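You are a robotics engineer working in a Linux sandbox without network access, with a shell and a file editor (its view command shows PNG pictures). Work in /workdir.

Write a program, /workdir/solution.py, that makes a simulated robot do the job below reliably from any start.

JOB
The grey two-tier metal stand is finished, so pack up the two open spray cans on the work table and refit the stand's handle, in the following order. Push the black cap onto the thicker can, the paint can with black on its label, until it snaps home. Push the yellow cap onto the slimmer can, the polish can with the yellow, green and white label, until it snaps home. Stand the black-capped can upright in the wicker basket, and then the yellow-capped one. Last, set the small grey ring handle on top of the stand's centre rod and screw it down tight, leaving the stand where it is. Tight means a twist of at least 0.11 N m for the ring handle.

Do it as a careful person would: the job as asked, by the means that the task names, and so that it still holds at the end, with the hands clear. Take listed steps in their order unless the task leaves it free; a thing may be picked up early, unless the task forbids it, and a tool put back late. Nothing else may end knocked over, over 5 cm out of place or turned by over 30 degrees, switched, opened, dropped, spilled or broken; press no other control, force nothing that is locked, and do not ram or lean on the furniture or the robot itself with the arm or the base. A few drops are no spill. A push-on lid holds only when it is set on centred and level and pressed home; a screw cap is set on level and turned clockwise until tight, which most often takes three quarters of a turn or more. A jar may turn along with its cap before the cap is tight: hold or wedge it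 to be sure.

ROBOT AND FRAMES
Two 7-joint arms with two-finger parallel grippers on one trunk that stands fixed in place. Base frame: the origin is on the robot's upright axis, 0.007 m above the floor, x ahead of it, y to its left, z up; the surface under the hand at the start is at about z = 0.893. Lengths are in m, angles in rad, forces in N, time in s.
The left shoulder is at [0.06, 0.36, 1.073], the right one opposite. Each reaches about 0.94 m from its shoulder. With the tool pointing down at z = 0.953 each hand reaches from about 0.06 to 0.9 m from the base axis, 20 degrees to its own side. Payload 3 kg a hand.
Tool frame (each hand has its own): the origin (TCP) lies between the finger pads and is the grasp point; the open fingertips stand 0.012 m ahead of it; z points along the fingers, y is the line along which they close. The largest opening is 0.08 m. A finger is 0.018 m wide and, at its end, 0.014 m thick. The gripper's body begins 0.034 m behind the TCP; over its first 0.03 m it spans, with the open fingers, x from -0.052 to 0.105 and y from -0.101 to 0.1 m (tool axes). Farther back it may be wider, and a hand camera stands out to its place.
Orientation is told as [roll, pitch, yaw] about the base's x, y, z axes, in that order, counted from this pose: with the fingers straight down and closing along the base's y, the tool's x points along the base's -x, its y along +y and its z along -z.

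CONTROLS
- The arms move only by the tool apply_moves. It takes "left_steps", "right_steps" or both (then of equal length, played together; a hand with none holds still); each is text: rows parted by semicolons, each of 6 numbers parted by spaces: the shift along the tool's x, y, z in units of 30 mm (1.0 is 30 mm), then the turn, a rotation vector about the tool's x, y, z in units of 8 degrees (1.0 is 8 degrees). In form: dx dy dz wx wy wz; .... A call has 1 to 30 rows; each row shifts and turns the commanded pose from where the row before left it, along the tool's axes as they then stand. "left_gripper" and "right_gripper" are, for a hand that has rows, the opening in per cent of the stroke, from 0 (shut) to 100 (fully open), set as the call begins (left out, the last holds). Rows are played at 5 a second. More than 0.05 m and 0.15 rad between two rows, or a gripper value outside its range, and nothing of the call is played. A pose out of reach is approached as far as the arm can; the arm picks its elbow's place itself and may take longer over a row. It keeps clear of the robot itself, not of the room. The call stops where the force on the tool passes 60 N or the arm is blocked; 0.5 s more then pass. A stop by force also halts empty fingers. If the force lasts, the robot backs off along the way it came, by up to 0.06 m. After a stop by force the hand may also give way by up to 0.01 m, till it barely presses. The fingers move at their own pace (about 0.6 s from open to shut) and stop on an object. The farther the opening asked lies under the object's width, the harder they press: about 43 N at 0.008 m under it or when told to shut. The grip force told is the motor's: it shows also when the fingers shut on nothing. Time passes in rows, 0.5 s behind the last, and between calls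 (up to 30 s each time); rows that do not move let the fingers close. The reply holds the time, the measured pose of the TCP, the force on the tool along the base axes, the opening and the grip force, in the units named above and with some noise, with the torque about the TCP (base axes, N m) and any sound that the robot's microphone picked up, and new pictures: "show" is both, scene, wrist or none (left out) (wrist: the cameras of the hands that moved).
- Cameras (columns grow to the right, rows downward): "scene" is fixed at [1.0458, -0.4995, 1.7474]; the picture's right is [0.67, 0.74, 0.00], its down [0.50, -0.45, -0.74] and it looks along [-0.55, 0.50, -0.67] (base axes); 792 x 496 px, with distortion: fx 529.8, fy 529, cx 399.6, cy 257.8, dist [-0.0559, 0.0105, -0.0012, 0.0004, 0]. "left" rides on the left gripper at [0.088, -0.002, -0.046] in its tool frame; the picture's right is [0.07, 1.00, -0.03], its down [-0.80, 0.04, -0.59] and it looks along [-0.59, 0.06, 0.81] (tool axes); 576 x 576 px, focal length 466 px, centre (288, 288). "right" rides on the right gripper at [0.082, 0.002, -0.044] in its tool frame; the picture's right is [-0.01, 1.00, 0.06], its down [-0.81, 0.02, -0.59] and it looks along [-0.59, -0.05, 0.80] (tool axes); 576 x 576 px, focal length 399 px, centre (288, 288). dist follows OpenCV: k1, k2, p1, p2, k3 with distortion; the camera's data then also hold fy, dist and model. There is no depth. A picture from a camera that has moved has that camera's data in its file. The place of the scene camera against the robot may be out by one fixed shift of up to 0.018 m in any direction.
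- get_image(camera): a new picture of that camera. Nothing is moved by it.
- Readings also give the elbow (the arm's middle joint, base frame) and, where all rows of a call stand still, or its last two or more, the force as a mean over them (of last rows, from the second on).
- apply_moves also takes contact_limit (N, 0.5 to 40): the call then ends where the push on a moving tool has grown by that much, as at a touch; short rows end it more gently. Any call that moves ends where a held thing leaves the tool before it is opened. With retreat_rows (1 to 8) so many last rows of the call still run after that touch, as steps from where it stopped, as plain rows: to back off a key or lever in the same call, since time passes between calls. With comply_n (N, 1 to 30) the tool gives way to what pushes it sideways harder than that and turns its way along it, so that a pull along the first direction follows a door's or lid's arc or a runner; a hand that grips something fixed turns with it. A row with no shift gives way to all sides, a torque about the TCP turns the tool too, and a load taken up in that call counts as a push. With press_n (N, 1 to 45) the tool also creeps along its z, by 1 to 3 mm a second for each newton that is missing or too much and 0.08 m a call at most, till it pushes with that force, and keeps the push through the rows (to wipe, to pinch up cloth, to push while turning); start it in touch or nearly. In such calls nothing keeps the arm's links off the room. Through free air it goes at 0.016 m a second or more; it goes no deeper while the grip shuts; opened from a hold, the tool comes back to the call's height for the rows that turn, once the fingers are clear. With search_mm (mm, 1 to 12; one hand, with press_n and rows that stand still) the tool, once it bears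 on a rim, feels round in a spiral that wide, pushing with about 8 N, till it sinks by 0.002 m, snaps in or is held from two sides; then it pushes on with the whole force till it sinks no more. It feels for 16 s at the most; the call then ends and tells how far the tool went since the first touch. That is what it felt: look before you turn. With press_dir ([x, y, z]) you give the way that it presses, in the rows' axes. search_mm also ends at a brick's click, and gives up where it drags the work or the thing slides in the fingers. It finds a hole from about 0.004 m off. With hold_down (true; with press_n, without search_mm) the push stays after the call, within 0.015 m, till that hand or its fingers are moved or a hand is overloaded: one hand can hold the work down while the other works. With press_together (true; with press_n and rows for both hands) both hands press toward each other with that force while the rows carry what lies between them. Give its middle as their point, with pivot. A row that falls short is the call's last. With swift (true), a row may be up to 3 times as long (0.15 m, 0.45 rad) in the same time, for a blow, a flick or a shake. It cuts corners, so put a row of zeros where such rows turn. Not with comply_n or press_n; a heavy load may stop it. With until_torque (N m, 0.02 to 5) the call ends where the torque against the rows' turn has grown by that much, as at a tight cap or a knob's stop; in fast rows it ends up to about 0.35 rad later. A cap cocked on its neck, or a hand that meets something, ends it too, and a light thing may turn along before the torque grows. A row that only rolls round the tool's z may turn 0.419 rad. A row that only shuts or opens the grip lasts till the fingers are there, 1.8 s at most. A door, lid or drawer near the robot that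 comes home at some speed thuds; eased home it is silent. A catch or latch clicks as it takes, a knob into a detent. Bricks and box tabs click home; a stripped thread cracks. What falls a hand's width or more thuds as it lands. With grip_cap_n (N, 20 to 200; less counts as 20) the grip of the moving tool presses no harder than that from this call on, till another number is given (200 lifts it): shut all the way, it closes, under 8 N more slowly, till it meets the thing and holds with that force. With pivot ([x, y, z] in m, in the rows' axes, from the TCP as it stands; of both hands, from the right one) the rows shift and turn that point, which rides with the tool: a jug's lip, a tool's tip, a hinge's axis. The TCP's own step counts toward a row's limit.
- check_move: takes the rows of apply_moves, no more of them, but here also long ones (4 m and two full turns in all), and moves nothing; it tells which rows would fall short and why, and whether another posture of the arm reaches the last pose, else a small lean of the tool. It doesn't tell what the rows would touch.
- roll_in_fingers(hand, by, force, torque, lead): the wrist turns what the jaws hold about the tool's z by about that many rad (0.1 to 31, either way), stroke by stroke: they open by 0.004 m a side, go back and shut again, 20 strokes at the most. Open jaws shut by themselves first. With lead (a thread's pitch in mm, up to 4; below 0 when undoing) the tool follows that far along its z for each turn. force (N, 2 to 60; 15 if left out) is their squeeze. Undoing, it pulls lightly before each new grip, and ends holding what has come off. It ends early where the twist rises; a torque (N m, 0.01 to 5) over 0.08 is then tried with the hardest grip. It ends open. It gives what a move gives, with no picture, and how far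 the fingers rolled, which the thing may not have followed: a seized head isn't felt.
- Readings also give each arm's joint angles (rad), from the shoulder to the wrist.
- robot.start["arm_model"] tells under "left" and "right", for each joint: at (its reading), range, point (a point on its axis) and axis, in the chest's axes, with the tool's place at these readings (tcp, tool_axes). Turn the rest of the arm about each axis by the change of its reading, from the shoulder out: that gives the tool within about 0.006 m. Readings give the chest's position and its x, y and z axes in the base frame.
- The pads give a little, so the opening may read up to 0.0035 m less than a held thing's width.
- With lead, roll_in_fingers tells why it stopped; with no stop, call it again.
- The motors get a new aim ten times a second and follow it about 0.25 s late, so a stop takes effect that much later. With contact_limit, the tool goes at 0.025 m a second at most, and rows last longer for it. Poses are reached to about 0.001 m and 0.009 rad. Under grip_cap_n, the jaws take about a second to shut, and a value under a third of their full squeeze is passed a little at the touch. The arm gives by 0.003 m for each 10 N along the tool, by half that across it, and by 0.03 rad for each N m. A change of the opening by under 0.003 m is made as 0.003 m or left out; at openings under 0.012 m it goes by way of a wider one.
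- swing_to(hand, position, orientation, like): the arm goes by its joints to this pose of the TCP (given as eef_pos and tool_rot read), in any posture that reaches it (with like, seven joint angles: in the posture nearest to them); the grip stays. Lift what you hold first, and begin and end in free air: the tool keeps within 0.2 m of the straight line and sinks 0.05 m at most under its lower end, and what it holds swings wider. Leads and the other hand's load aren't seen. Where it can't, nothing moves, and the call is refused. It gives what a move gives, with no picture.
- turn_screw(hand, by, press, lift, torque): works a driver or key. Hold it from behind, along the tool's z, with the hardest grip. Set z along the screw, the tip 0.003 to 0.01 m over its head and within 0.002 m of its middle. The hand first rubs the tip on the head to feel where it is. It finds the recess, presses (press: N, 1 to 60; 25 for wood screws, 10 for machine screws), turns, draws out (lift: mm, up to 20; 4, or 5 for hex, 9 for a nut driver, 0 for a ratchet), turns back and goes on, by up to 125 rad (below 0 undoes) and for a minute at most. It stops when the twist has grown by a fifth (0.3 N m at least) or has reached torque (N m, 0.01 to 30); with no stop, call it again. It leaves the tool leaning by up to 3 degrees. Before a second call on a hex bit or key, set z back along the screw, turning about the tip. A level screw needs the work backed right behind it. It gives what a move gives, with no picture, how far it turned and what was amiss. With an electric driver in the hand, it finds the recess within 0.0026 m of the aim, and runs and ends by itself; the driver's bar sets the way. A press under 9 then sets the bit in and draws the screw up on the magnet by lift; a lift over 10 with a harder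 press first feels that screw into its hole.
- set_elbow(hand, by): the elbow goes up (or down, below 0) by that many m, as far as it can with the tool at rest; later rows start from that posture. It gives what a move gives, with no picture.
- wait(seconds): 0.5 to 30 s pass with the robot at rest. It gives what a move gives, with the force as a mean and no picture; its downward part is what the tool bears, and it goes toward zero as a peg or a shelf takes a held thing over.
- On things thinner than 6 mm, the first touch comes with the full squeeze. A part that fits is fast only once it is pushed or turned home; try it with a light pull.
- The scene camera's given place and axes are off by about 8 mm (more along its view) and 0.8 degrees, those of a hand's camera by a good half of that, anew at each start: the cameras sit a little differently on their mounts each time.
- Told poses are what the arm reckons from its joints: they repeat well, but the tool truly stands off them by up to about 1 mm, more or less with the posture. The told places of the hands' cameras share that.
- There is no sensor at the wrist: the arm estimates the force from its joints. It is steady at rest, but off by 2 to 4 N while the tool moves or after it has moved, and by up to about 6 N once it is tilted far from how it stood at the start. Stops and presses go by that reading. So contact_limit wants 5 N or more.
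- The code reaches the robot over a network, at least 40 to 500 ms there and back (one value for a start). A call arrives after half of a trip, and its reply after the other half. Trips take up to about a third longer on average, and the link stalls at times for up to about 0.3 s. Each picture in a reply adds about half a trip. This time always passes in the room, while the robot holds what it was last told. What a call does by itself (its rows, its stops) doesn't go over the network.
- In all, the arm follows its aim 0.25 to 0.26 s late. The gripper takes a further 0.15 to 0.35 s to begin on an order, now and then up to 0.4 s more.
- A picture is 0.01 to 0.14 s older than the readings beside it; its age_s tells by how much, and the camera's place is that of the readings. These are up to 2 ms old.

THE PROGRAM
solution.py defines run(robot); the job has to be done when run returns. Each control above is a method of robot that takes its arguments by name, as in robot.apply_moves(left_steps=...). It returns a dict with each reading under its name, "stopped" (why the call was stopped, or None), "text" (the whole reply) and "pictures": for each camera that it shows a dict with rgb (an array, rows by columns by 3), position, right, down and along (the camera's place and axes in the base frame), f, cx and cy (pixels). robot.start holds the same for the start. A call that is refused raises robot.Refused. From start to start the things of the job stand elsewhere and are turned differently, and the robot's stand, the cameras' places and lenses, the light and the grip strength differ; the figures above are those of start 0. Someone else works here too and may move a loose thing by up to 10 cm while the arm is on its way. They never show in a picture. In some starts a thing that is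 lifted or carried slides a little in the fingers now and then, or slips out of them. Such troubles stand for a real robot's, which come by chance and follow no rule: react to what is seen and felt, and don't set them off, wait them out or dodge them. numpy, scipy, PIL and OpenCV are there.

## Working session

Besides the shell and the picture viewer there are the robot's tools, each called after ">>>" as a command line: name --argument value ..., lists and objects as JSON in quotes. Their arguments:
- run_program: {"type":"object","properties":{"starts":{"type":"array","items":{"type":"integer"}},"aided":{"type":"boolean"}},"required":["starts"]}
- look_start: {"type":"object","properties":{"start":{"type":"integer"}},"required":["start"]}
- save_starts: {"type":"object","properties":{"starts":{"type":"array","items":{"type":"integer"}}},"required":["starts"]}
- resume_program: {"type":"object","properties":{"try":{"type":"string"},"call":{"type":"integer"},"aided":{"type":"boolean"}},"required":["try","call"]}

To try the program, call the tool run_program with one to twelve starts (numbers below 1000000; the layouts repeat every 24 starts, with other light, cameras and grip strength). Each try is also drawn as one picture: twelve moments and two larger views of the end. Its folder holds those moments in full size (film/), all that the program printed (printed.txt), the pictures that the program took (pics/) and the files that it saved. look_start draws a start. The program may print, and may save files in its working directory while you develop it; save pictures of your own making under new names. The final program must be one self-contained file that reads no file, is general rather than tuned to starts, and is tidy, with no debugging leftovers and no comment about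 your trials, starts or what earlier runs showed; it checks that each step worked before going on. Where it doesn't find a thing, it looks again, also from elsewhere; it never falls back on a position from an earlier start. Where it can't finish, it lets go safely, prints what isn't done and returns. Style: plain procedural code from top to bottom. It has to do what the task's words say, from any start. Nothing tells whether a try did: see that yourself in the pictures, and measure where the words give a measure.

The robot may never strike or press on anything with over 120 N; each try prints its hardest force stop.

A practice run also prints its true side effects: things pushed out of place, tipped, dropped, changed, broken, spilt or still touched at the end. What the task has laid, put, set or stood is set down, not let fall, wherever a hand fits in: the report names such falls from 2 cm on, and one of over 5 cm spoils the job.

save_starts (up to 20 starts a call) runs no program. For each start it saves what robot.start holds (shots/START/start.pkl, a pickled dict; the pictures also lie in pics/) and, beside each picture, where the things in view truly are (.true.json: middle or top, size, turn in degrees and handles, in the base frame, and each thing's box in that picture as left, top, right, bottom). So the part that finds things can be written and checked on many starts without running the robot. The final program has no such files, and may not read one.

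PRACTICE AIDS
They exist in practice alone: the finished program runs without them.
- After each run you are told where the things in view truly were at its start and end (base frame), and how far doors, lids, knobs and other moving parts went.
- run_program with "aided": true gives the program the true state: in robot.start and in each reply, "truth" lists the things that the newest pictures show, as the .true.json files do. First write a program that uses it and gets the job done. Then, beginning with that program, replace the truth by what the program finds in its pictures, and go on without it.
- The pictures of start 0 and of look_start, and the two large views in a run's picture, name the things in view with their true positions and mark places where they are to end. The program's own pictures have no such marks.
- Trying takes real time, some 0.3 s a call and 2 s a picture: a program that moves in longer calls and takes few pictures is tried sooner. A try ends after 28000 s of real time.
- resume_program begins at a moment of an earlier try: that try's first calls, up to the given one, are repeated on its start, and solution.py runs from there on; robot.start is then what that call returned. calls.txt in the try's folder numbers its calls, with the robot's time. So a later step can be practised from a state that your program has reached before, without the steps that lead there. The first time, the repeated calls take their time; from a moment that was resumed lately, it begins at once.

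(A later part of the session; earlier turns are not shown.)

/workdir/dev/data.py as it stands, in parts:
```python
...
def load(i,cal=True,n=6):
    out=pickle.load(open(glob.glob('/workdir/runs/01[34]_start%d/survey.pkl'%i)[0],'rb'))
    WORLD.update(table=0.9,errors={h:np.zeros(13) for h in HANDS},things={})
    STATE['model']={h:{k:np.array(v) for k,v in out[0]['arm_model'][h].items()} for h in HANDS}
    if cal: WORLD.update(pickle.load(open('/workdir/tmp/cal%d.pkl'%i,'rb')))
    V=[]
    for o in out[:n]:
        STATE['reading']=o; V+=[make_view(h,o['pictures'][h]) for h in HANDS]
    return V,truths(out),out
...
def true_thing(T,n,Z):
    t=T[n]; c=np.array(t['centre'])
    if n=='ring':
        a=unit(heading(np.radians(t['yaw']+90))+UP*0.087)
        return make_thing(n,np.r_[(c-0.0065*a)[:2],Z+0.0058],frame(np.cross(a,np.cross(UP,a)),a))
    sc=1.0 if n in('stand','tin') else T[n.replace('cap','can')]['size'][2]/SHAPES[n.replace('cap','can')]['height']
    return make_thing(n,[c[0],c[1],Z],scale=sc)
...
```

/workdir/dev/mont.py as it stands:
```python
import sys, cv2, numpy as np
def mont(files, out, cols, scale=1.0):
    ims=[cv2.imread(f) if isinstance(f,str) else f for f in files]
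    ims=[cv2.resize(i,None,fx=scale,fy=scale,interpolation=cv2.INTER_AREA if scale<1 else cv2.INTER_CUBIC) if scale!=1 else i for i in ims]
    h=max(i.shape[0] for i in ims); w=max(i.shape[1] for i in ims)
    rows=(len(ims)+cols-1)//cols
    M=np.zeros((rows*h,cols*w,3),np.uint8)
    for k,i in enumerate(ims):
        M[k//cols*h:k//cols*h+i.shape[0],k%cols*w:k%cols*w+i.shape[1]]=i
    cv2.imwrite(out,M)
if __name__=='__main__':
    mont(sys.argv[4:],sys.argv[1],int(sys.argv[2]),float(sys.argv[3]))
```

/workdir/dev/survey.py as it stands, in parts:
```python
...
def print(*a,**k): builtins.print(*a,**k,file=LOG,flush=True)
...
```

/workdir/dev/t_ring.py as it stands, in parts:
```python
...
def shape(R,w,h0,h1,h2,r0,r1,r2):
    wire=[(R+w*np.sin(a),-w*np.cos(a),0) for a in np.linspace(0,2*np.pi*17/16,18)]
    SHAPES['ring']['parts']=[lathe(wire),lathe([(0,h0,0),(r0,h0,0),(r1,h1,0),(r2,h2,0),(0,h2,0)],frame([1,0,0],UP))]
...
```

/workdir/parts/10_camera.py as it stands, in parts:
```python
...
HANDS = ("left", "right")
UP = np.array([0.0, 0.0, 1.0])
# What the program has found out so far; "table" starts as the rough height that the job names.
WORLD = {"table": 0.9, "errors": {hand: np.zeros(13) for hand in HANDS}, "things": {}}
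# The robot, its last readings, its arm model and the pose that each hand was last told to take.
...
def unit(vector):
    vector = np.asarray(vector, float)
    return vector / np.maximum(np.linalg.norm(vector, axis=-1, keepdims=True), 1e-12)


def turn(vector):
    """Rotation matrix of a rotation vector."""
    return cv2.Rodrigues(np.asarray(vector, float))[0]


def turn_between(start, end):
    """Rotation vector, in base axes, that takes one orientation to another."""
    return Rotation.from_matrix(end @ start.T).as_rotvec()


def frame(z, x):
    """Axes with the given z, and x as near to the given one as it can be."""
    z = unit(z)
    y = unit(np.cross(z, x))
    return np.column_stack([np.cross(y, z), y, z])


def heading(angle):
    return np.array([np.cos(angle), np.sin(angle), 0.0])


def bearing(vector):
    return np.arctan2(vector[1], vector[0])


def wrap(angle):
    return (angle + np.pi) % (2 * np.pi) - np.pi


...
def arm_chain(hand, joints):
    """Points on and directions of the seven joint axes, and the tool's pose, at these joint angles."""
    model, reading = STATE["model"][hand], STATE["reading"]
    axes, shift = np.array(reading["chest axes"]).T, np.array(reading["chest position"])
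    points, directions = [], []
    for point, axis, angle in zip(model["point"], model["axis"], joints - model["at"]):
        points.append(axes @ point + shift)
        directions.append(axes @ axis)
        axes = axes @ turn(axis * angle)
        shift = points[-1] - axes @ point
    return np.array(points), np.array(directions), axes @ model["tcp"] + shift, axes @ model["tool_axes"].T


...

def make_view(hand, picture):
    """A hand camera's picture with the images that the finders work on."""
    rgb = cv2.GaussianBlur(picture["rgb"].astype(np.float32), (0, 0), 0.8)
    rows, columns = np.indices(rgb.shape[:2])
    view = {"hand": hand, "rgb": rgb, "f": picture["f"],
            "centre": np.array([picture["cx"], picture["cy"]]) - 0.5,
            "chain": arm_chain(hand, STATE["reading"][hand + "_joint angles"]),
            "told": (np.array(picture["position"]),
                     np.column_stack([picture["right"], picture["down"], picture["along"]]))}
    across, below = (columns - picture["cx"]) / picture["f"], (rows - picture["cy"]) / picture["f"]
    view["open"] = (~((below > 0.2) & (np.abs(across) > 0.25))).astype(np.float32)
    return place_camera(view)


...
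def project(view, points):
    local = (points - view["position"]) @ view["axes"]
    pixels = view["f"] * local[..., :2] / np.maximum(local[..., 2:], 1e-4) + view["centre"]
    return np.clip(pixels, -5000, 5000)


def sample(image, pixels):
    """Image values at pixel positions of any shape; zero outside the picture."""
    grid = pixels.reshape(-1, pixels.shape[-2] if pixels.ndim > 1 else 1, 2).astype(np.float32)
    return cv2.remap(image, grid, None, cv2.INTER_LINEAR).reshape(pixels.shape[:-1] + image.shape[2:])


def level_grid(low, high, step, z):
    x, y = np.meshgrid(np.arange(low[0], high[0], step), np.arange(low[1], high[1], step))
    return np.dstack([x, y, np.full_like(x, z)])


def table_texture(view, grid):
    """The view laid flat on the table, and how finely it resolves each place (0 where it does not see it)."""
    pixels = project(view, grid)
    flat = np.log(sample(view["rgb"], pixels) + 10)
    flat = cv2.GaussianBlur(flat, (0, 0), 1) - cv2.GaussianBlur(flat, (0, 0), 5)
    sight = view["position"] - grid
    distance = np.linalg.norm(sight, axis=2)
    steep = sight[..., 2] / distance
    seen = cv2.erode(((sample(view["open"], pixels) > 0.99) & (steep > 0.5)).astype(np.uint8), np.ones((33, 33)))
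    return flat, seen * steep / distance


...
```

View /workdir/tmp/a.png

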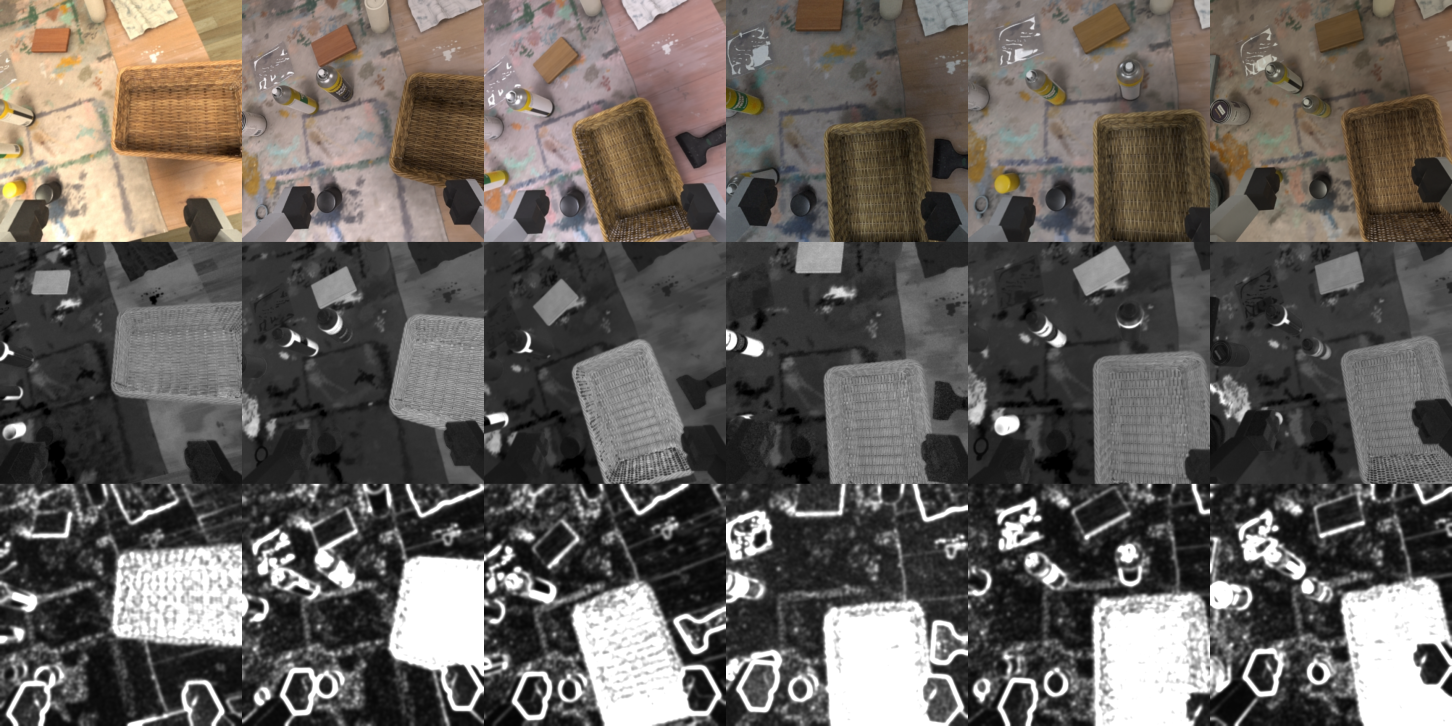

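```bash
cd /workdir && python3 - <<'E'
s=open('parts/10_camera.py').read()
s=s.replace('"errors": {hand: np.zeros(13) for hand in HANDS}, "things": {}}','"errors": {hand: np.zeros(13) for hand in HANDS}, "grey": {}, "things": {}}')
s=s.replace('''def make_view(hand, picture):
    """A hand camera's picture with the images that the finders work on."""
    rgb = cv2.GaussianBlur(picture["rgb"].astype(np.float32), (0, 0), 0.8)
    rows, columns = np.indices(rgb.shape[:2])
    view = {"hand": hand, "rgb": rgb, "f": picture["f"],
''','''def blur(image, width):
    return cv2.GaussianBlur(image.astype(np.float32), (0, 0), width)


def disc(radius):
    return cv2.getStructuringElement(cv2.MORPH_ELLIPSE, (2 * radius + 1,) * 2)


def tones_of(hand, rgb):
    """Four images: brightness, warmth and greenness against the camera's usual grey, and where wicker shows."""
    red, green, blue = cv2.split(np.log(blur(rgb, 0.8) + 15))
    tones = np.dstack([(red + green + blue) / 3, blur(red - blue, 0.7), blur(green - (red + blue) / 2, 0.7)])
    tones -= WORLD["grey"].setdefault(hand, np.percentile(tones[::8, ::8], 40, axis=(0, 1)))
    rough, warmth = blur(np.abs(tones[..., 0] - blur(tones[..., 0], 2.5)), 3), blur(tones[..., 1], 1.5)
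    wicker = ((rough > 0.022) & (warmth > 0.2) & (warmth < 0.9)).astype(np.uint8)
    wicker = cv2.morphologyEx(cv2.morphologyEx(wicker, cv2.MORPH_CLOSE, disc(3)), cv2.MORPH_OPEN, disc(10))
    return np.dstack([tones, blur(wicker, 2)])


def make_view(hand, picture):
    """A hand camera's picture with the images that the finders work on; "open" leaves out the open fingers."""
    rows, columns = np.indices(picture["rgb"].shape[:2])
    view = {"hand": hand, "rgb": picture["rgb"], "tones": tones_of(hand, picture["rgb"]), "f": picture["f"],
''')
s=s.replace('flat = np.log(sample(view["rgb"], pixels) + 10)','flat = np.log(sample(blur(view["rgb"], 0.8), pixels) + 10)')
open('parts/10_camera.py','w').write(s)
s=open('dev/data.py').read()
s=s.replace("things={})","things={},grey={})")
s=s.replace("if cal: WORLD.update(pickle.load(open('/workdir/tmp/cal%d.pkl'%i,'rb')))","if cal: WORLD.update({k:v for k,v in pickle.load(open('/workdir/tmp/cal%d.pkl'%i,'rb')).items() if k in('table','errors')})")
open('dev/data.py','w').write(s)
E
cat > parts/20_shapes.py <<'E'
# ---------------------------------------------------------------- shapes and their outlines

def lathe(profile, axes=None, core=(0, 0)):
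    """A turned part, or with core one that runs round a rectangle of these half sides (mm).

    Profile rows run upward on the outside: radius and height in mm, then 1 for a visible crease.
    """
    profile = np.array(profile, float)
    radius, height = profile[:, 0] / 1000, profile[:, 1] / 1000
    return {"radius": radius, "height": height, "crease": profile[:, 2] > 0, "core": np.array(core) / 1000,
            "normal": unit(np.column_stack([np.diff(height), -np.diff(radius)])),
            "axes": np.eye(3) if axes is None else axes}


def arc(radius, height, bend, first, last):
    """Profile rows along a bend round the given middle; angles in degrees, with 0 pointing outward."""
    angles = np.radians(np.arange(first, last + 1, 22.5))
    return [(radius + bend * np.cos(angle), height + bend * np.sin(angle), 0) for angle in angles]


def can_shape(colour, radius, top):
    body = [(0, 0, 0), (radius - 1, 0, 0), (radius, 3, 0), (radius, top - 34.6, 1)]
    dome = [(radius - 1.5, top - 32, 0), (0.77 * radius, top - 21, 0), (16.5, top - 15, 0)]
    valve = [(16, top - 12, 1), (7.8, top - 12, 0), (7.8, top - 2, 0), (7, top - 1, 0), (0, top - 1, 0)]
    return {"parts": [lathe(body + dome + valve)], "radius": radius / 1000 + 0.001, "height": top / 1000,
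            "colour": (colour, 0.005, 0.01)}


def cap_shape(colour, radius, top, foot=0):
    profile = [(0, 0, 0), (radius + 0.7, 0, 0)] + [(radius + 0.7, foot, 1)] * (foot > 0)
    return {"parts": [lathe(profile + arc(radius - 6, top - 6, 6, 0, 90) + [(0, top, 0)])],
            "radius": radius / 1000 + 0.001, "height": top / 1000, "colour": (colour, top / 1000 - 0.04, top / 1000)}


def drum(radius, bottom, top):
    return lathe([(0, bottom, 0), (radius, bottom, 0), (radius, top, 1), (0, top, 0)])


RING_RADIUS, WIRE_RADIUS, HUB_END = 0.0245, 0.003, 0.0415
HUB = [(0, 29, 0), (7.2, 29, 0), (8.2, 32, 0), (7.2, 41.3, 0), (0, 41.3, 0)]
BASKET_CORE = np.array([0.14, 0.0825])

# Each thing at scale 1: the parts that give its outline, its radius and height, a band of its telling colour,
# and the weights of the tones that its edges show in. A thing's position is the middle of its foot and its
# z runs along its axis; the ring's position is the middle of its loop and its x points to its hub.
SHAPES = {
    "black can": can_shape("black", 31.8, 179),
    "yellow can": can_shape("yellow", 27.8, 198),
    "black cap": cap_shape("black", 31.6, 52),
    "yellow cap": cap_shape("yellow", 27.7, 53),
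    "black capped can": cap_shape("black", 31.6, 201, foot=149),
    "yellow capped can": cap_shape("yellow", 27.7, 220, foot=167),
    "tin": {"parts": [drum(43, 0, 95)], "radius": 0.0435, "height": 0.098},
    "stand": {"parts": [drum(94.8, 203, 240), drum(4.5, 208, 300)], "radius": 0.121, "height": 0.3},
    "ring": {"parts": [lathe(arc(24.5, 0, 2.9, -90, 292.5)), lathe(HUB, frame([1, 0, 0], UP))],
             "radius": HUB_END, "height": 0.012, "tones": (0.5, 4, 2, 0)},
    "basket": {"parts": [lathe([(0, 0, 0), (18, 0, 0)] + arc(33, 123, 7, -22.5, 90) + [(0, 130, 0)],
                               core=1000 * BASKET_CORE)], "radius": 0.2, "height": 0.13, "tones": (0, 0, 0, 1)},
}


def make_thing(name, position, axes=None, scale=1.0):
    return {"name": name, "position": np.array(position, float), "scale": scale * np.ones(3),
            "axes": np.eye(3) if axes is None else axes}


def size_of(thing, measure):
    return SHAPES[thing["name"]][measure] * thing["scale"][2]


def tone_weights(thing):
    return np.array(SHAPES[thing["name"]].get("tones", (1.7, 1.2, 1.2, 0)), np.float32)


def to_base(thing, points):
    return thing["position"] + (points * thing["scale"]) @ thing["axes"].T


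def part_outline(part, eye):
    """Points and tangents of a part's silhouette and creases as seen from eye, in the part's axes."""
    radius, height, normal, core = part["radius"], part["height"], part["normal"], part["core"]
    offset = normal[:, 1] * (eye[2] - height[:-1]) - normal[:, 0] * radius[:-1]
    points, tangents = [], []
    for k in range(1, len(radius) - 1):
        extent = radius[k] + np.hypot(*core)
        angle = np.linspace(-np.pi, np.pi, int(np.clip(extent * 1600, 14, 80)), endpoint=False)
        around = extent * np.column_stack([np.cos(angle), np.sin(angle), 0 * angle])
        inner = np.clip(around, np.append(-core, 0), np.append(core, 0))
        outward = unit(around - inner)
        before, after = (normal[j, 0] * np.sum(outward * (eye - inner), axis=1) + offset[j] > 0 for j in (k - 1, k))
        shown = (before != after) | (part["crease"][k] & before)
        points.append((inner + radius[k] * outward + height[k] * UP)[shown])
        tangents.append(outward[shown][:, [1, 0, 2]] * [-1, 1, 0])
    away = np.hypot(*eye[:2]) * (not core.any())
    for k in np.flatnonzero(np.abs(offset) < np.abs(normal[:, 0]) * away):
        for side in (-1, 1):
            outward = heading(bearing(eye) + side * np.arccos(-offset[k] / (normal[k, 0] * away)))
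            start, end = (outward * radius[j] + UP * height[j] for j in (k, k + 1))
            count = int(np.linalg.norm(end - start) / np.clip(radius[k] / 5, 0.002, 0.004))
            points.append(start + np.outer((np.arange(count) + 0.5) / max(count, 1), end - start))
            tangents.append(np.tile(unit(end - start), (count, 1)))
    return np.vstack(points), np.vstack(tangents)


def whole_outline(thing, view):
    """The outline's points in the thing's axes, their pixels, and their normals in the picture."""
    eye = (view["position"] - thing["position"]) @ thing["axes"] / thing["scale"]
    pieces = [[half @ part["axes"].T for half in part_outline(part, eye @ part["axes"])]
              for part in SHAPES[thing["name"]]["parts"]]
    points, tangents = (np.vstack(half) for half in zip(*pieces))
    pixels = project(view, to_base(thing, points))
    along = unit(project(view, to_base(thing, points + 0.001 * tangents)) - pixels)
    return points, pixels, along[:, ::-1] * [1, -1]


def outline(thing, view):
    """The part of the outline that lies in the picture, and its share of the whole."""
    points, pixels, normals = whole_outline(thing, view)
    seen = sample(view["open"], pixels) > 0.99
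    return points[seen], pixels[seen], normals[seen], seen.mean()


def edge_strength(edge):
    return np.clip(edge / 0.04 - 0.4, 0, 1)


def nearest_edges(view, weights, pixels, normals, reach):
    """For each outline point, how many pixels off along its normal the best edge lies, and its strength."""
    steps = np.arange(-np.ceil(reach) - 2, np.ceil(reach) + 2.1, 0.5)
    line = pixels[:, None] + steps[:, None] * normals[:, None]
    sideways = 1.5 * normals[:, None, ::-1] * [1, -1]
    one, middle, other = (sample(view["tones"], line + k * sideways) * weights for k in (-1, 0, 1))
    across = np.linalg.norm(np.gradient((one + middle + other) / 3, 0.5, axis=1), axis=2)
    inside = sum(sample(view["open"], line + k * sideways) for k in (-1, 1)) > 1.99
    edge = (across - np.linalg.norm(one - other, axis=2) / 3) * ndimage.minimum_filter1d(inside, 7, axis=1)
    edge = ndimage.gaussian_filter1d(edge, 1.0, axis=1)
    peaks = (edge >= np.roll(edge, 1, axis=1)) & (edge >= np.roll(edge, -1, axis=1)) & (np.abs(steps) <= reach)
    worth = peaks * np.clip(edge, 0, 0.15) * np.exp(-(steps / reach) ** 2)
    rows, best = np.arange(len(pixels)), np.clip(worth.argmax(axis=1), 1, len(steps) - 2)
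    low, top, high = (edge[rows, best + k] for k in (-1, 0, 1))
    fine = np.clip(0.25 * (high - low) / np.maximum(2 * top - low - high, 1e-6), -0.25, 0.25)
    return steps[best] + fine, edge_strength(top * peaks[rows, best])


# The entries of a change (see changed) that a fit may vary.
SLIDE, RISE, TILT, SPIN, SIZE, SIDES = (0, 1), (2,), (3, 4), (5,), (6,), (7, 8)


def changed(thing, change):
    """The thing shifted (0-2), turned about the base's axes (3-5), scaled (6) and stretched sideways (7, 8)."""
    return dict(thing, position=thing["position"] + change[:3], axes=turn(change[3:6]) @ thing["axes"],
                scale=thing["scale"] * (1 + change[6]) * (1 + np.append(change[7:], 0)))


def fit_outline(thing, views, free, reaches=(0.008, 0.006, 0.004, 0.003, 0.002)):
    """Move a thing till its outline lies on the pictures' edges, looking for them within each reach in turn.

    The result's "support" holds, for each view that shows it, the share of its outline that found an edge.
    """
    nudges = np.eye(9)[list(free)] * [1, 1, 1, 20, 20, 20, 10, 10, 10] * 0.001
    for reach in reaches:
        slopes, gaps, weights, support = [], [], [], []
        for view in views:
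            points, pixels, normals, share = outline(thing, view)
            if share < 0.35:
                continue
            fineness = view["f"] / max(np.linalg.norm(to_base(thing, points.mean(axis=0)) - view["position"]), 0.05)
            gap, strength = nearest_edges(view, tone_weights(thing), pixels, normals, max(2.0, reach * fineness))
            close = max(0.9, 0.4 * reaches[-1] * fineness)
            support.append(np.mean(strength * (np.abs(gap) < 1.3 * close)))
            slopes.append(np.column_stack([np.sum((project(view, to_base(changed(thing, nudge), points)) - pixels)
                                                  * normals, axis=1) for nudge in nudges]) / close)
            gaps.append(gap / close)
            weights.append(strength)
        if not support:
            return dict(thing, support=np.zeros(0))
        slope, gap, weight = np.vstack(slopes), np.concatenate(gaps), np.concatenate(weights)
        step = np.zeros(len(nudges))
        for width in (8.0, 4.0, 2.0, 1.0, 0.7, 0.7):
            trust = slope.T * weight / (1 + ((gap - slope @ step) / width) ** 2)
            step = np.linalg.solve(trust @ slope + 0.2 * np.eye(len(step)), trust @ gap)
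        thing = dict(changed(thing, step @ nudges), support=np.array(support))
    return thing


def backing(thing, count=3):
    """Mean support in the best few views; a missing view counts as none."""
    return np.sort(thing["support"])[::-1][:count].sum() / count


E
cat > parts/30_find.py <<'E'
# ---------------------------------------------------------------- finding things

WORK_AREA = np.array([[0.28, -0.85], [1.15, 0.6]])


def edge_maps(view, weights, slack):
    """For eight directions, how well each pixel lies within slack pixels of an edge that stands out."""
    tones = view["tones"] * weights
    dx, dy = (cv2.Sobel(tones, cv2.CV_32F, k, 1 - k, scale=0.125) for k in (1, 0))
    xx, xy, yy = (np.einsum("ijk,ijk->ij", a, b) for a, b in ((dx, dx), (dx, dy), (dy, dy)))
    slopes = [np.sqrt(np.abs(xx * c * c + 2 * xy * c * s + yy * s * s))
              for c, s, _ in (heading(k * np.pi / 8).tolist() for k in range(8))]
    maps = [cv2.dilate(edge_strength(blur(slopes[k] - slopes[k - 4], 0.8)), disc(slack)) for k in range(8)]
    clutter = cv2.blur(sum(maps) / 8, (31, 31))
    return [(strength - clutter) * view["open"] for strength in maps]


def scan(guesses, views, area, count):
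    """Slide each guess over an area of the table; the few places where its outline meets the most edges."""
    step, tile = 0.004, 30
    grid = level_grid(area[0], area[1], step, 0.0)
    scores = np.zeros((len(guesses), len(views)) + grid.shape[:2], np.float32)
    for v, view in enumerate(views):
        maps = None
        for row, column in np.ndindex(*(-(-side // tile) for side in grid.shape[:2])):
            cells = np.s_[row * tile:(row + 1) * tile, column * tile:(column + 1) * tile]
            middle = grid[cells].mean(axis=(0, 1))
            spots = grid[cells][::3, ::3] + UP * (WORLD["table"] + size_of(guesses[0], "height") / 2)
            if not sample(view["open"], project(view, spots)).any():
                continue
            if maps is None:
                slack = int(np.clip(0.0025 * view["f"] / (view["position"] - spots)[0, 0, 2], 1, 6))
                maps = edge_maps(view, tone_weights(guesses[0]), slack)
            shifts = ((grid[cells] - middle) @ view["axes"]).astype(np.float32)
            for g, guess in enumerate(guesses):
                placed = dict(guess, position=middle + UP * guess["position"][2])
                points, _, normals = whole_outline(placed, view)
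                some = np.linspace(0, len(points) - 1, 48).astype(int)
                facing = np.round(np.arctan2(normals[some, 1], normals[some, 0]) * 8 / np.pi).astype(int) % 8
                local = ((to_base(placed, points[some]) - view["position"]) @ view["axes"]).astype(np.float32)
                local = local[:, None, None] + shifts
                pixels = local[..., :2] * (view["f"] / np.maximum(local[..., 2:], 0.02)) + view["centre"]
                for k in np.unique(facing):
                    scores[g, v][cells] += sample(maps[k], pixels[facing == k]).sum(axis=0) / len(some)
    scores = np.sort(scores, axis=1)[:, -4:].mean(axis=1)
    best = scores.max(axis=0)
    peaks = np.argwhere((best == ndimage.maximum_filter(best, 11)) & (best > 0.03))
    found = []
    for row, column in sorted(peaks, key=lambda cell: -best[tuple(cell)])[:count]:
        guess = guesses[scores[:, row, column].argmax()]
        found.append(dict(guess, position=grid[row, column] + UP * guess["position"][2]))
    return found


def colour_share(thing, views):
    """How much of the thing's telling band has its colour, in the views that show it best."""
    if "colour" not in SHAPES[thing["name"]]:
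        return 1.0
    colour, low, high = SHAPES[thing["name"]]["colour"]
    shares = [0.0]
    for view in views:
        towards = bearing((view["position"] - thing["position"]) @ thing["axes"])
        band = [heading(towards + angle) * (SHAPES[thing["name"]]["radius"] - 0.002) + UP * height
                for angle in np.linspace(-1, 1, 7) for height in np.linspace(low, high, 4)]
        pixels = project(view, to_base(thing, np.array(band)))
        tones, seen = sample(view["tones"], pixels), sample(view["open"], pixels) > 0.99
        right = tones[:, 1] > 0.5 if colour == "yellow" else (tones[:, 0] < -0.35) & (tones[:, 1] < 0.2)
        if seen.mean() > 0.3:
            shares.append(right[seen].mean())
    return np.mean(sorted(shares)[-max(1, len(shares) // 3):])


def merit(thing, views):
    """How surely a fitted thing is what it is taken for, from 0 to 1."""
    likely_size = np.all(np.abs(thing["scale"] - 1) < 0.16)
    return backing(thing, (len(views) + 3) // 4) * min(1.0, 0.2 + 1.2 * colour_share(thing, views)) * likely_size


def flat_ring(place, direction):
    """The ring as it lies on the table, its thick hub raising that side a little."""
    hub = unit(heading(direction) + 0.087 * UP)
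    return make_thing("ring", [place[0], place[1], WORLD["table"] + 0.0055], frame(UP - hub[2] * hub, hub))


def find_standing(name, views, area=WORK_AREA, scale=None):
    """Candidates for a thing in its usual way of standing or lying on the table, best first."""
    if name == "ring":
        found = []
        for guess in scan([flat_ring((0, 0), 0)], views, area, 3):
            near = guess["position"][:2] + np.array([[-0.004], [0.005]])
            found += scan([flat_ring((0, 0), angle) for angle in np.arange(0, 6.2, 0.13)], views, near, 1)
        found = [fit_outline(guess, views, SLIDE + SPIN, (0.003, 0.003, 0.002, 0.002)) for guess in found]
    else:
        free = SLIDE if name == "stand" or scale is not None else SLIDE + SIZE
        guess = make_thing(name, UP * WORLD["table"], scale=1.0 if scale is None else scale)
        found = [fit_outline(guess, views, free) for guess in scan([guess], views, area, 5)]
    return sorted((dict(thing, merit=merit(thing, views)) for thing in found), key=lambda thing: -thing["merit"])


def find_basket(views):
    """The basket with its size and tilt, from where the views agree on wicker; None if they show none."""
    step = 0.005
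    grid = level_grid((0.2, -1.0), (1.2, 0.4), step, WORLD["table"] + 0.11)
    pixels = [project(view, grid) for view in views]
    seen = np.array([sample(view["open"], spots) for view, spots in zip(views, pixels)])
    wicker = np.array([sample(view["tones"], spots)[..., 3] for view, spots in zip(views, pixels)])
    labels, count = ndimage.label((wicker * seen).sum(axis=0) > 0.6 * seen.sum(axis=0) + 0.2)
    if not count:
        return None
    cells = grid[labels == 1 + np.argmax(np.bincount(labels.ravel())[1:])][:, :2]
    middle, sides, degrees = cv2.minAreaRect(cells.astype(np.float32))
    if min(sides) < 0.12:
        return None
    along = np.radians(degrees) + np.pi / 2 * (sides[1] > sides[0])
    basket = make_thing("basket", [*middle, WORLD["table"]], frame(UP, heading(along)))
    basket = fit_outline(basket, views, SLIDE + SPIN, (0.04, 0.03, 0.02))
    for reach in (0.025, 0.02, 0.015, 0.01, 0.008):
        basket = fit_outline(basket, views, SLIDE + TILT + SPIN + SIZE + SIDES, (reach, 0.008))
        basket["position"][2] = WORLD["table"] + np.abs(basket["axes"][2, :2]) @ (BASKET_CORE + 0.01)
    return dict(basket, merit=backing(basket, (len(views) + 3) // 4))


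E
cd dev && cat > t_find.py <<'E'
from data import *
names=sys.argv[2:] or ['black cap','yellow cap','black can','yellow can','stand','ring','tin','basket']
for i in eval(sys.argv[1]):
    t=time.time(); V,T,out=load(i); s='%2d'%i
    for n in names:
        t=time.time()
        if n=='basket':
            b=find_basket(V); tb=T.get('basket'); f=T['floor']
            s+=' | B m%.2f fl%s yaw%.0f tilt%.1f/%s sz%s'%(b['merit'],np.round((to_base(b,UP*0.008)-f['top'])*1e3),np.degrees(wrap(2*(bearing(b['axes'][:,0])-np.radians(f['yaw'])))/2),np.degrees(np.arccos(b['axes'][2,2])),tb and tb['tilt'],tb and np.round((b['scale']*[.36,.245,.13]-tb['size'])*1e3))
        else:
            c=find_standing(n,V)
            e=np.linalg.norm((c[0]['position']-true_thing(T,n,0)['position'])[:2])*1e3 if n in T else -1
            s+=' | %s %.2f/%.2f e%.1f'%(n[0]+n[-1],c[0]['merit'],max([k['merit'] for k in c[1:] if np.linalg.norm(k['position']-c[0]['position'])>0.01]+[0]),e)
            if n=='ring': s+=' y%.0f'%np.degrees(turn_between(true_thing(T,n,0)['axes'],c[0]['axes'])[2])
            if 'ca' in n: s+=' s%.1f'%((c[0]['scale']/true_thing(T,n,0)['scale']-1)[0]*100)
        if i==0: s+=' (%.1fs)'%(time.time()-t)
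    print(s,flush=True)
E
time python3 t_find.py 'range(4)'
```

```text
 0 | bp 0.87/0.39 e0.7 s-1.0 (2.1s) | yp 0.93/0.62 e1.1 s-1.3 (2.1s) | bn 0.71/0.17 e1.2 s-0.3 (2.5s) | yn 0.78/0.37 e1.6 s-0.3 (2.7s) | sd 0.81/0.33 e0.2 (2.0s) | rg 0.42/0.27 e6.4 y-10 (5.7s) | tn 0.81/0.34 e1.4 (1.9s) | B m0.95 fl[ 4. -2. 10.] yaw0 tilt3.1/0 sz[ -2.   6. -17.] (0.2s)
 1 | bp 0.94/0.52 e1.0 s-0.9 | yp 0.97/0.80 e0.6 s-1.4 | bn 0.77/0.39 e1.2 s0.4 | yn 0.81/0.33 e0.5 s-0.3 | sd 0.54/0.37 e0.4 | rg 0.47/0.35 e6.5 y9 | tn 0.82/0.34 e-1.0 | B m0.75 fl[-17.   4.   5.] yaw-0 tilt8.2/None szNone
 2 | bp 0.91/0.75 e1.2 s-0.6 | yp 0.97/0.55 e0.9 s-1.7 | bn 0.77/0.36 e0.4 s-0.3 | yn 0.78/0.35 e1.2 s0.2 | sd 0.76/0.30 e0.3 | rg 0.84/0.34 e1.1 y-0 | tn 0.86/0.50 e-1.0 | B m0.89 fl[-3. -1. -1.] yaw-0 tilt6.1/6 sz[-1.  4.  4.]
 3 | bp 0.95/0.61 e0.3 s-0.0 | yp 1.00/0.62 e0.2 s-1.0 | bn 0.81/0.41 e0.5 s0.1 | yn 0.83/0.15 e1.1 s-0.3 | sd 0.84/0.45 e0.8 | rg 0.86/0.33 e0.9 y0 | tn 0.88/0.36 e-1.0 | B m0.94 fl[ 2. -0.  4.] yaw1 tilt1.7/0 sz[-1.  4. -6.]
real	1m16.313s
user	1m15.015s
sys	0m1.089s
```

```bash
cd /workdir/dev && cat > t_dbg.py <<'E'
from data import *
ims=[]
for i in (0,1):
    V,T,out=load(i); t=true_thing(T,'ring',WORLD['table'])
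    area=t['position'][:2]+np.array([[-0.05],[0.05]])
    g=scan([flat_ring((0,0),0)],V,area,3); print([(k['position']-t['position'])*1e3 for k in g])
    near=g[0]["position"][:2] + np.array([[-0.004], [0.005]])
    g=scan([flat_ring((0, 0), angle) for angle in np.arange(0, 6.2, 0.13)], V, near, 1); print([((k['position']-t['position'])*1e3,turn_between(t['axes'],k['axes'])) for k in g])
    b=find_basket(V)
    for v in V[1::2]:
        im=np.ascontiguousarray(v['rgb'][...,::-1]); 
        cv2.drawContours(im,cv2.findContours((v['tones'][...,3]>0.5).astype(np.uint8),cv2.RETR_LIST,cv2.CHAIN_APPROX_NONE)[0],-1,(0,255,0),1)
        for q in outline(b,v)[1]: cv2.circle(im,tuple(q.round().astype(int).tolist()),3,(0,0,255),-1)
        ims.append(im)
mont(ims,'../tmp/a.png',6,0.5)
E
python3 t_dbg.py
```

```text
[array([ 2. , -2. , -0.3]), array([ 42. , -30. ,  -0.3]), array([-10. ,  46. ,  -0.3])]
[(array([ 2. , -2. , -0.3]), array([ 0.    ,  0.    , -0.0005]))]
[array([ 2. ,  2. , -0.3]), array([ 46. , -42. ,  -0.3]), array([46. , 30. , -0.3])]
[(array([-2. ,  2. , -0.3]), array([ 0.    , -0.    ,  0.0332]))]
```

View /workdir/tmp/a.png

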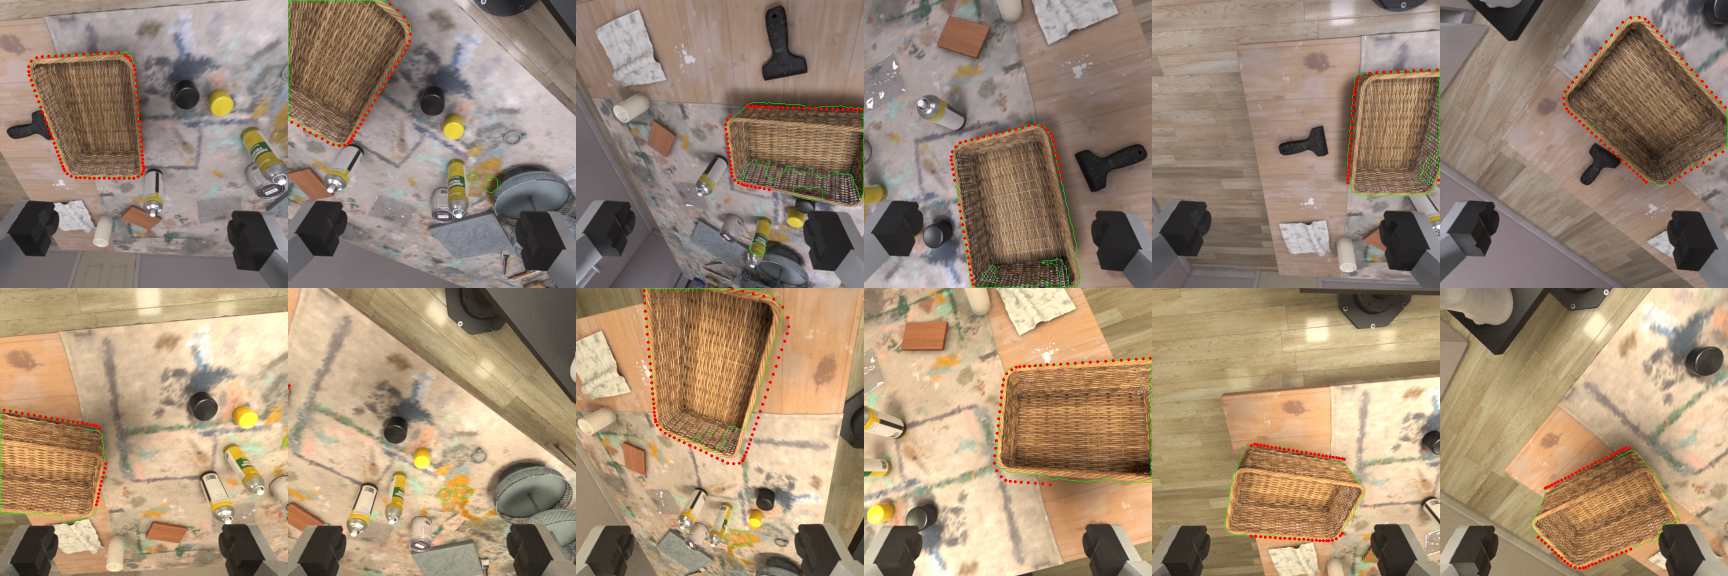

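```bash
cd /workdir && python3 - <<'E'
s=open('parts/10_camera.py').read()
a=s.index('def tones_of'); b=s.index('def make_view')
s=s[:a]+'''def wicker_hull(tones):
    """The convex hull of the largest patch that is rough and warm like wicker."""
    rough = blur(np.abs(tones[..., 0] - blur(tones[..., 0], 2)), 2)
    wicker = ((rough > 0.018) & (tones[..., 1] > 0.2) & (tones[..., 1] < 0.9)).astype(np.uint8)
    for operation, radius in ((cv2.MORPH_CLOSE, 3), (cv2.MORPH_OPEN, 2)):
        wicker = cv2.morphologyEx(wicker, operation, disc(radius))
    wicker = cv2.morphologyEx(ndimage.binary_fill_holes(wicker).astype(np.uint8), cv2.MORPH_OPEN, disc(18))
    patches = cv2.findContours(wicker, cv2.RETR_EXTERNAL, cv2.CHAIN_APPROX_SIMPLE)[0]
    hull = np.zeros_like(wicker)
    if patches:
        cv2.fillConvexPoly(hull, cv2.convexHull(max(patches, key=cv2.contourArea)), 1)
    return hull


def tones_of(hand, rgb):
    """Four images: brightness, warmth and greenness against the camera's usual grey, and where wicker shows."""
    red, green, blue = cv2.split(np.log(blur(rgb, 0.8) + 15))
    tones = np.dstack([(red + green + blue) / 3, blur(red - blue, 0.7), blur(green - (red + blue) / 2, 0.7)])
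    tones -= WORLD["grey"].setdefault(hand, np.percentile(tones[::8, ::8], 40, axis=(0, 1)))
    return np.dstack([tones, blur(wicker_hull(tones), 2)])


'''+s[b:]
open('parts/10_camera.py','w').write(s)
s=open('parts/20_shapes.py').read()
s=s.replace("lathe([(0, 0, 0), (18, 0, 0)] + arc","lathe([(18, 0, 0)] + arc")
open('parts/20_shapes.py','w').write(s)
s=open('parts/30_find.py').read()
s=s.replace("def scan(guesses, views, area, count):","def scan(guesses, views, area, count, step=0.004):").replace("step, tile = 0.004, 30","tile = 30")
s=s.replace('np.clip(0.0025 * view["f"]','np.clip(0.6 * step * view["f"]')
s=s.replace("np.array([[-0.004], [0.005]])","np.array([[-0.0075], [0.008]])").replace("np.arange(0, 6.2, 0.13)], views, near, 1)","np.arange(0, 6.2, 0.13)], views, near, 1, 0.0015)")
a=s.index('    basket = make_thing("basket"'); 
s=s[:a]+'''    size = [np.clip(max(sides) / 0.36, 0.9, 1.1), np.clip(min(sides) / 0.245, 0.9, 1.1), 1.0]
    return fit_basket(make_thing("basket", [*middle, WORLD["table"]], frame(UP, heading(along)), size), views)


def fit_basket(basket, views):
    """Fit the basket's rim; its depth then follows from its lowest corner resting on the table."""
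    basket = fit_outline(basket, views, SLIDE + SPIN + SIDES, (0.05, 0.04, 0.03))
    basket = fit_outline(basket, views, SLIDE + RISE + TILT + SPIN + SIDES, (0.03, 0.025, 0.02, 0.015, 0.01, 0.008))
    normal, rim = basket["axes"][:, 2], to_base(basket, UP * SHAPES["basket"]["height"])
    foot = WORLD["table"] + np.abs(basket["axes"][2, :2]) @ (BASKET_CORE + 0.01)
    depth = (rim[2] - foot) / normal[2]
    return dict(basket, position=rim - depth * normal, merit=backing(basket, (len(views) + 3) // 4),
                scale=np.append(basket["scale"][:2], depth / SHAPES["basket"]["height"]))


'''
open('parts/30_find.py','w').write(s)
E
cd dev; (python3 t_find.py 'STARTS[:12]' ring basket > ../tmp/o1.txt &  python3 t_find.py 'STARTS[12:]' ring basket > ../tmp/o2.txt; wait); cat ../tmp/o[12].txt
```

```text
 0 | rg 0.89/0.31 e0.2 y-0 (5.9s) | B m1.00 fl[ 2. -1.  5.] yaw-0 tilt1.4/0 sz[-0.  3. -7.] (0.2s)
 1 | rg 0.88/0.34 e1.1 y0 | B m0.92 fl[ 2. -3. -4.] yaw-1 tilt5.8/None szNone
 2 | rg 0.84/0.34 e1.1 y-1 | B m0.80 fl[11. -7. 10.] yaw-0 tilt12.3/6 sz[  9.  20. -36.]
 3 | rg 0.86/0.35 e0.9 y0 | B m1.00 fl[ 1. -0.  2.] yaw0 tilt1.2/0 sz[ 1.  3. -3.]
 4 | rg 0.86/0.29 e0.3 y0 | B m0.99 fl[2. 2. 5.] yaw1 tilt2.5/0 sz[ 1.  8. -7.]
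 5 | rg 0.85/0.30 e0.6 y-0 | B m1.00 fl[ 3. -3. -1.] yaw-0 tilt6.4/None szNone
 6 | rg 0.85/0.28 e0.5 y-0 | B m1.00 fl[ 0. -1.  1.] yaw-0 tilt0.5/0 sz[-3. -1.  0.]
 7 | rg 0.90/0.31 e1.3 y-0 | B m0.99 fl[ 1. -1.  1.] yaw-0 tilt0.4/0 sz[-1.  1.  1.]
 8 | rg 0.89/0.42 e1.5 y-0 | B m0.95 fl[ 4. -1. -4.] yaw0 tilt6.1/6 sz[5. 4. 2.]
 9 | rg 0.90/0.36 e0.1 y0 | B m0.99 fl[ 0. -2. -2.] yaw0 tilt5.5/6 sz[3. 2. 2.]
10 | rg 0.89/0.49 e0.2 y0 | B m0.95 fl[ 3. -2.  6.] yaw-0 tilt2.2/0 sz[  2.   8. -10.]
11 | rg 0.91/0.29 e1.0 y0 | B m0.99 fl[ 1. -2. -3.] yaw-0 tilt5.7/6 sz[1. 4. 4.]
36 | rg 0.90/0.31 e0.3 y-0 | B m1.00 fl[ 1. -2.  0.] yaw-0 tilt5.8/6 sz[2. 2. 3.]
37 | rg 0.91/0.30 e1.0 y0 | B m0.98 fl[ 2. -1. -2.] yaw-1 tilt5.6/6 sz[3. 4. 2.]
38 | rg 0.89/0.37 e0.1 y1 | B m0.71 fl[10. -3. -4.] yaw0 tilt4.8/6 sz[11.  4. -5.]
39 | rg 0.72/0.31 e0.7 y-1 | B m0.97 fl[ 4. -1.  3.] yaw-0 tilt1.0/0 sz[ 0.  6. -5.]
40 | rg 0.84/0.35 e1.0 y0 | B m1.00 fl[ 2. -1.  4.] yaw0 tilt1.1/0 sz[-0.  4. -5.]
41 | rg 0.88/0.34 e0.8 y0 | B m0.98 fl[ 1. -1.  5.] yaw-0 tilt2.0/0 sz[ 1.  5. -8.]
42 | rg 0.84/0.29 e0.2 y0 | B m1.00 fl[ 1. -0. -3.] yaw-1 tilt5.4/5 sz[-2.  0.  3.]
43 | rg 0.90/0.30 e0.7 y-0 | B m1.00 fl[ 1. -1.  2.] yaw-1 tilt0.6/0 sz[0. 1. 2.]
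44 | rg 0.91/0.32 e0.7 y-0 | B m0.96 fl[-1.  2.  6.] yaw0 tilt2.8/0 sz[-1.  6. -5.]
45 | rg 0.91/0.34 e0.3 y0 | B m0.93 fl[ 1. -1.  4.] yaw-0 tilt1.1/0 sz[ 0.  5. -3.]
46 | rg 0.90/0.35 e0.3 y-0 | B m1.00 fl[ 1. -0.  2.] yaw0 tilt1.1/0 sz[-1.  2. -2.]
47 | rg 0.90/0.35 e0.1 y-1 | B m0.99 fl[ 1. -2. -1.] yaw-0 tilt5.8/6 sz[2. 3. 1.]
```

```bash
cd /workdir && sed -i 's/lathe(\[(18, 0, 0)\] + arc(33, 123, 7, -22.5, 90)/lathe([(42, 0, 0)] + arc(33, 123, 7, 0, 90)/' parts/20_shapes.py && cd dev && export OMP_NUM_THREADS=1 && (python3 t_find.py 'STARTS[:12]' 'black cap' 'yellow cap' 'black can' 'yellow can' stand tin basket > ../tmp/o1.txt &  python3 t_find.py 'STARTS[12:]' 'black cap' 'yellow cap' 'black can' 'yellow can' stand tin basket > ../tmp/o2.txt; wait); cat ../tmp/o[12].txt | sed 's/ fl\[.*tilt/ /; s/sz.*//; s/ e-1.0//'
```

```text
 0 | bp 0.87/0.39 e0.7 s-1.0 (2.0s) | yp 0.93/0.62 e1.1 s-1.3 (2.2s) | bn 0.70/0.38 e1.2 s-0.3 (2.7s) | yn 0.78/0.37 e1.6 s-0.3 (2.5s) | sd 0.81/0.33 e0.2 (1.9s) | tn 0.81/0.41 e1.4 (1.8s) | B m1.00 0.6/0 
 1 | bp 0.94/0.52 e1.0 s-0.9 | yp 0.97/0.80 e0.6 s-1.4 | bn 0.77/0.39 e1.2 s0.4 | yn 0.81/0.33 e0.5 s-0.3 | sd 0.54/0.37 e0.4 | tn 0.82/0.37 | B m0.93 5.8/None 
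 2 | bp 0.91/0.77 e1.2 s-0.6 | yp 0.97/0.55 e0.9 s-1.7 | bn 0.77/0.19 e0.4 s-0.3 | yn 0.78/0.35 e1.2 s0.2 | sd 0.76/0.30 e0.3 | tn 0.86/0.50 | B m0.81 12.1/6 
 3 | bp 0.95/0.68 e0.3 s-0.0 | yp 1.00/0.62 e0.2 s-1.0 | bn 0.81/0.41 e0.5 s0.1 | yn 0.83/0.15 e1.1 s-0.3 | sd 0.84/0.45 e0.8 | tn 0.88/0.36 | B m0.99 1.9/0 
 4 | bp 0.87/0.40 e0.2 s-0.4 | yp 0.92/0.71 e0.1 s-2.8 | bn 0.74/0.30 e0.1 s0.1 | yn 0.71/0.24 e0.8 s-0.5 | sd 0.82/0.47 e1.0 | tn 0.73/0.44 | B m0.98 1.9/0 
 5 | bp 0.92/0.71 e1.0 s-1.1 | yp 0.97/0.59 e1.2 s-0.9 | bn 0.73/0.13 e1.3 s0.3 | yn 0.80/0.40 e0.8 s-0.3 | sd 0.84/0.32 e0.8 | tn 0.83/0.49 | B m0.94 6.0/None 
 6 | bp 0.87/0.47 e0.9 s-0.6 | yp 0.98/0.60 e0.9 s-1.8 | bn 0.54/0.10 e3.4 s-8.6 | yn 0.80/0.32 e0.9 s-0.4 | sd 0.86/0.48 e0.6 | tn 0.81/0.36 | B m1.00 1.1/0 
 7 | bp 0.83/0.40 e1.1 s-1.3 | yp 0.99/0.78 e0.8 s-0.3 | bn 0.77/0.36 e1.3 s-0.1 | yn 0.76/0.48 e0.3 s0.1 | sd 0.82/0.42 e1.1 | tn 0.73/0.39 e1.4 | B m1.00 1.4/0 
 8 | bp 0.95/0.76 e0.9 s-0.9 | yp 0.96/0.73 e1.4 s-3.0 | bn 0.84/0.25 e1.4 s0.5 | yn 0.79/0.43 e2.1 s-0.8 | sd 0.52/0.46 e1.8 | tn 0.81/0.37 e2.0 | B m0.98 5.9/6 
 9 | bp 0.92/0.71 e0.2 s-0.9 | yp 0.99/0.40 e1.2 s-1.2 | bn 0.78/0.44 e0.3 s0.3 | yn 0.74/0.26 e0.6 s-0.3 | sd 0.81/0.42 e0.1 | tn 0.86/0.36 | B m1.00 6.0/6 
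10 | bp 0.93/0.43 e0.7 s-0.7 | yp 0.95/0.39 e0.8 s-2.2 | bn 0.72/0.11 e1.4 s0.1 | yn 0.55/0.29 e11.4 s-4.5 | sd 0.76/0.30 e1.0 | tn 0.80/0.38 | B m0.99 1.0/0 
11 | bp 0.90/0.56 e0.3 s-0.3 | yp 1.00/0.71 e0.1 s1.4 | bn 0.72/0.23 e0.9 s0.4 | yn 0.73/0.44 e0.5 s-0.0 | sd 0.77/0.26 e1.5 | tn 0.82/0.38 | B m1.00 6.2/6 
36 | bp 0.92/0.66 e0.8 s-0.3 | yp 1.00/0.48 e0.7 s0.3 | bn 0.85/0.44 e1.4 s0.4 | yn 0.87/0.39 e0.2 s0.2 | sd 0.80/0.30 e0.9 | tn 0.76/0.45 | B m1.00 5.7/6 
37 | bp 0.93/0.67 e0.9 s-0.3 | yp 0.99/0.78 e0.8 s-0.9 | bn 0.69/0.37 e4.6 s-8.5 | yn 0.79/0.38 e0.5 s-0.0 | sd 0.81/0.24 e0.3 | tn 0.85/0.43 | B m0.96 5.3/6 
38 | bp 0.93/0.73 e0.5 s-0.4 | yp 0.96/0.44 e0.8 s-0.6 | bn 0.78/0.36 e0.8 s-0.2 | yn 0.82/0.30 e0.4 s-0.1 | sd 0.83/0.39 e0.4 | tn 0.80/0.37 | B m0.77 4.9/6 
39 | bp 0.91/0.48 e2.1 s-0.3 | yp 0.97/0.70 e2.1 s-0.2 | bn 0.80/0.44 e1.4 s0.3 | yn 0.77/0.33 e2.6 s-0.3 | sd 0.86/0.35 e0.4 | tn 0.83/0.38 | B m1.00 0.1/0 
40 | bp 0.95/0.22 e0.6 s-0.4 | yp 0.96/0.57 e0.4 s-3.4 | bn 0.72/0.39 e0.4 s-0.0 | yn 0.74/0.09 e0.9 s-0.6 | sd 0.85/0.45 e0.7 | tn 0.82/0.45 | B m1.00 0.5/0 
41 | bp 0.90/0.62 e0.3 s-0.9 | yp 0.97/0.72 e0.8 s-1.7 | bn 0.71/0.44 e0.9 s0.4 | yn 0.75/0.10 e0.5 s-1.2 | sd 0.77/0.36 e0.8 | tn 0.78/0.43 | B m0.99 0.6/0 
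42 | bp 0.89/0.71 e0.3 s-1.2 | yp 0.97/0.39 e0.1 s-1.5 | bn 0.77/0.43 e0.2 s0.0 | yn 0.80/0.33 e0.5 s-0.6 | sd 0.81/0.30 e0.4 | tn 0.82/0.42 | B m1.00 5.3/5 
43 | bp 0.94/0.84 e1.2 s-0.9 | yp 0.97/0.70 e0.6 s-2.2 | bn 0.79/0.48 e1.2 s-0.3 | yn 0.85/0.46 e0.4 s-0.3 | sd 0.78/0.44 e0.2 | tn 0.84/0.44 | B m1.00 0.5/0 
44 | bp 0.91/0.63 e0.2 s-0.1 | yp 0.96/0.54 e0.7 s-1.6 | bn 0.76/0.43 e1.2 s0.4 | yn 0.86/0.10 e1.1 s0.0 | sd 0.81/0.32 e0.9 | tn 0.86/0.48 | B m0.99 0.5/0 
45 | bp 0.93/0.37 e0.5 s-0.6 | yp 0.96/0.59 e0.7 s-1.7 | bn 0.78/0.49 e0.6 s0.2 | yn 0.81/0.18 e0.5 s-0.3 | sd 0.81/0.45 e0.3 | tn 0.85/0.39 | B m0.94 0.7/0 
46 | bp 0.89/0.65 e1.2 s-0.8 | yp 0.95/0.66 e0.7 s-1.6 | bn 0.72/0.17 e0.3 s0.2 | yn 0.82/0.31 e0.5 s-0.4 | sd 0.82/0.31 e0.4 | tn 0.86/0.41 | B m1.00 0.3/0 
47 | bp 0.89/0.49 e0.8 s-0.0 | yp 0.98/0.66 e0.7 s-0.6 | bn 0.76/0.14 e0.2 s0.8 | yn 0.80/0.50 e0.4 s0.3 | sd 0.79/0.28 e0.7 | tn 0.86/0.33 e0.9 | B m0.99 5.5/6 
```

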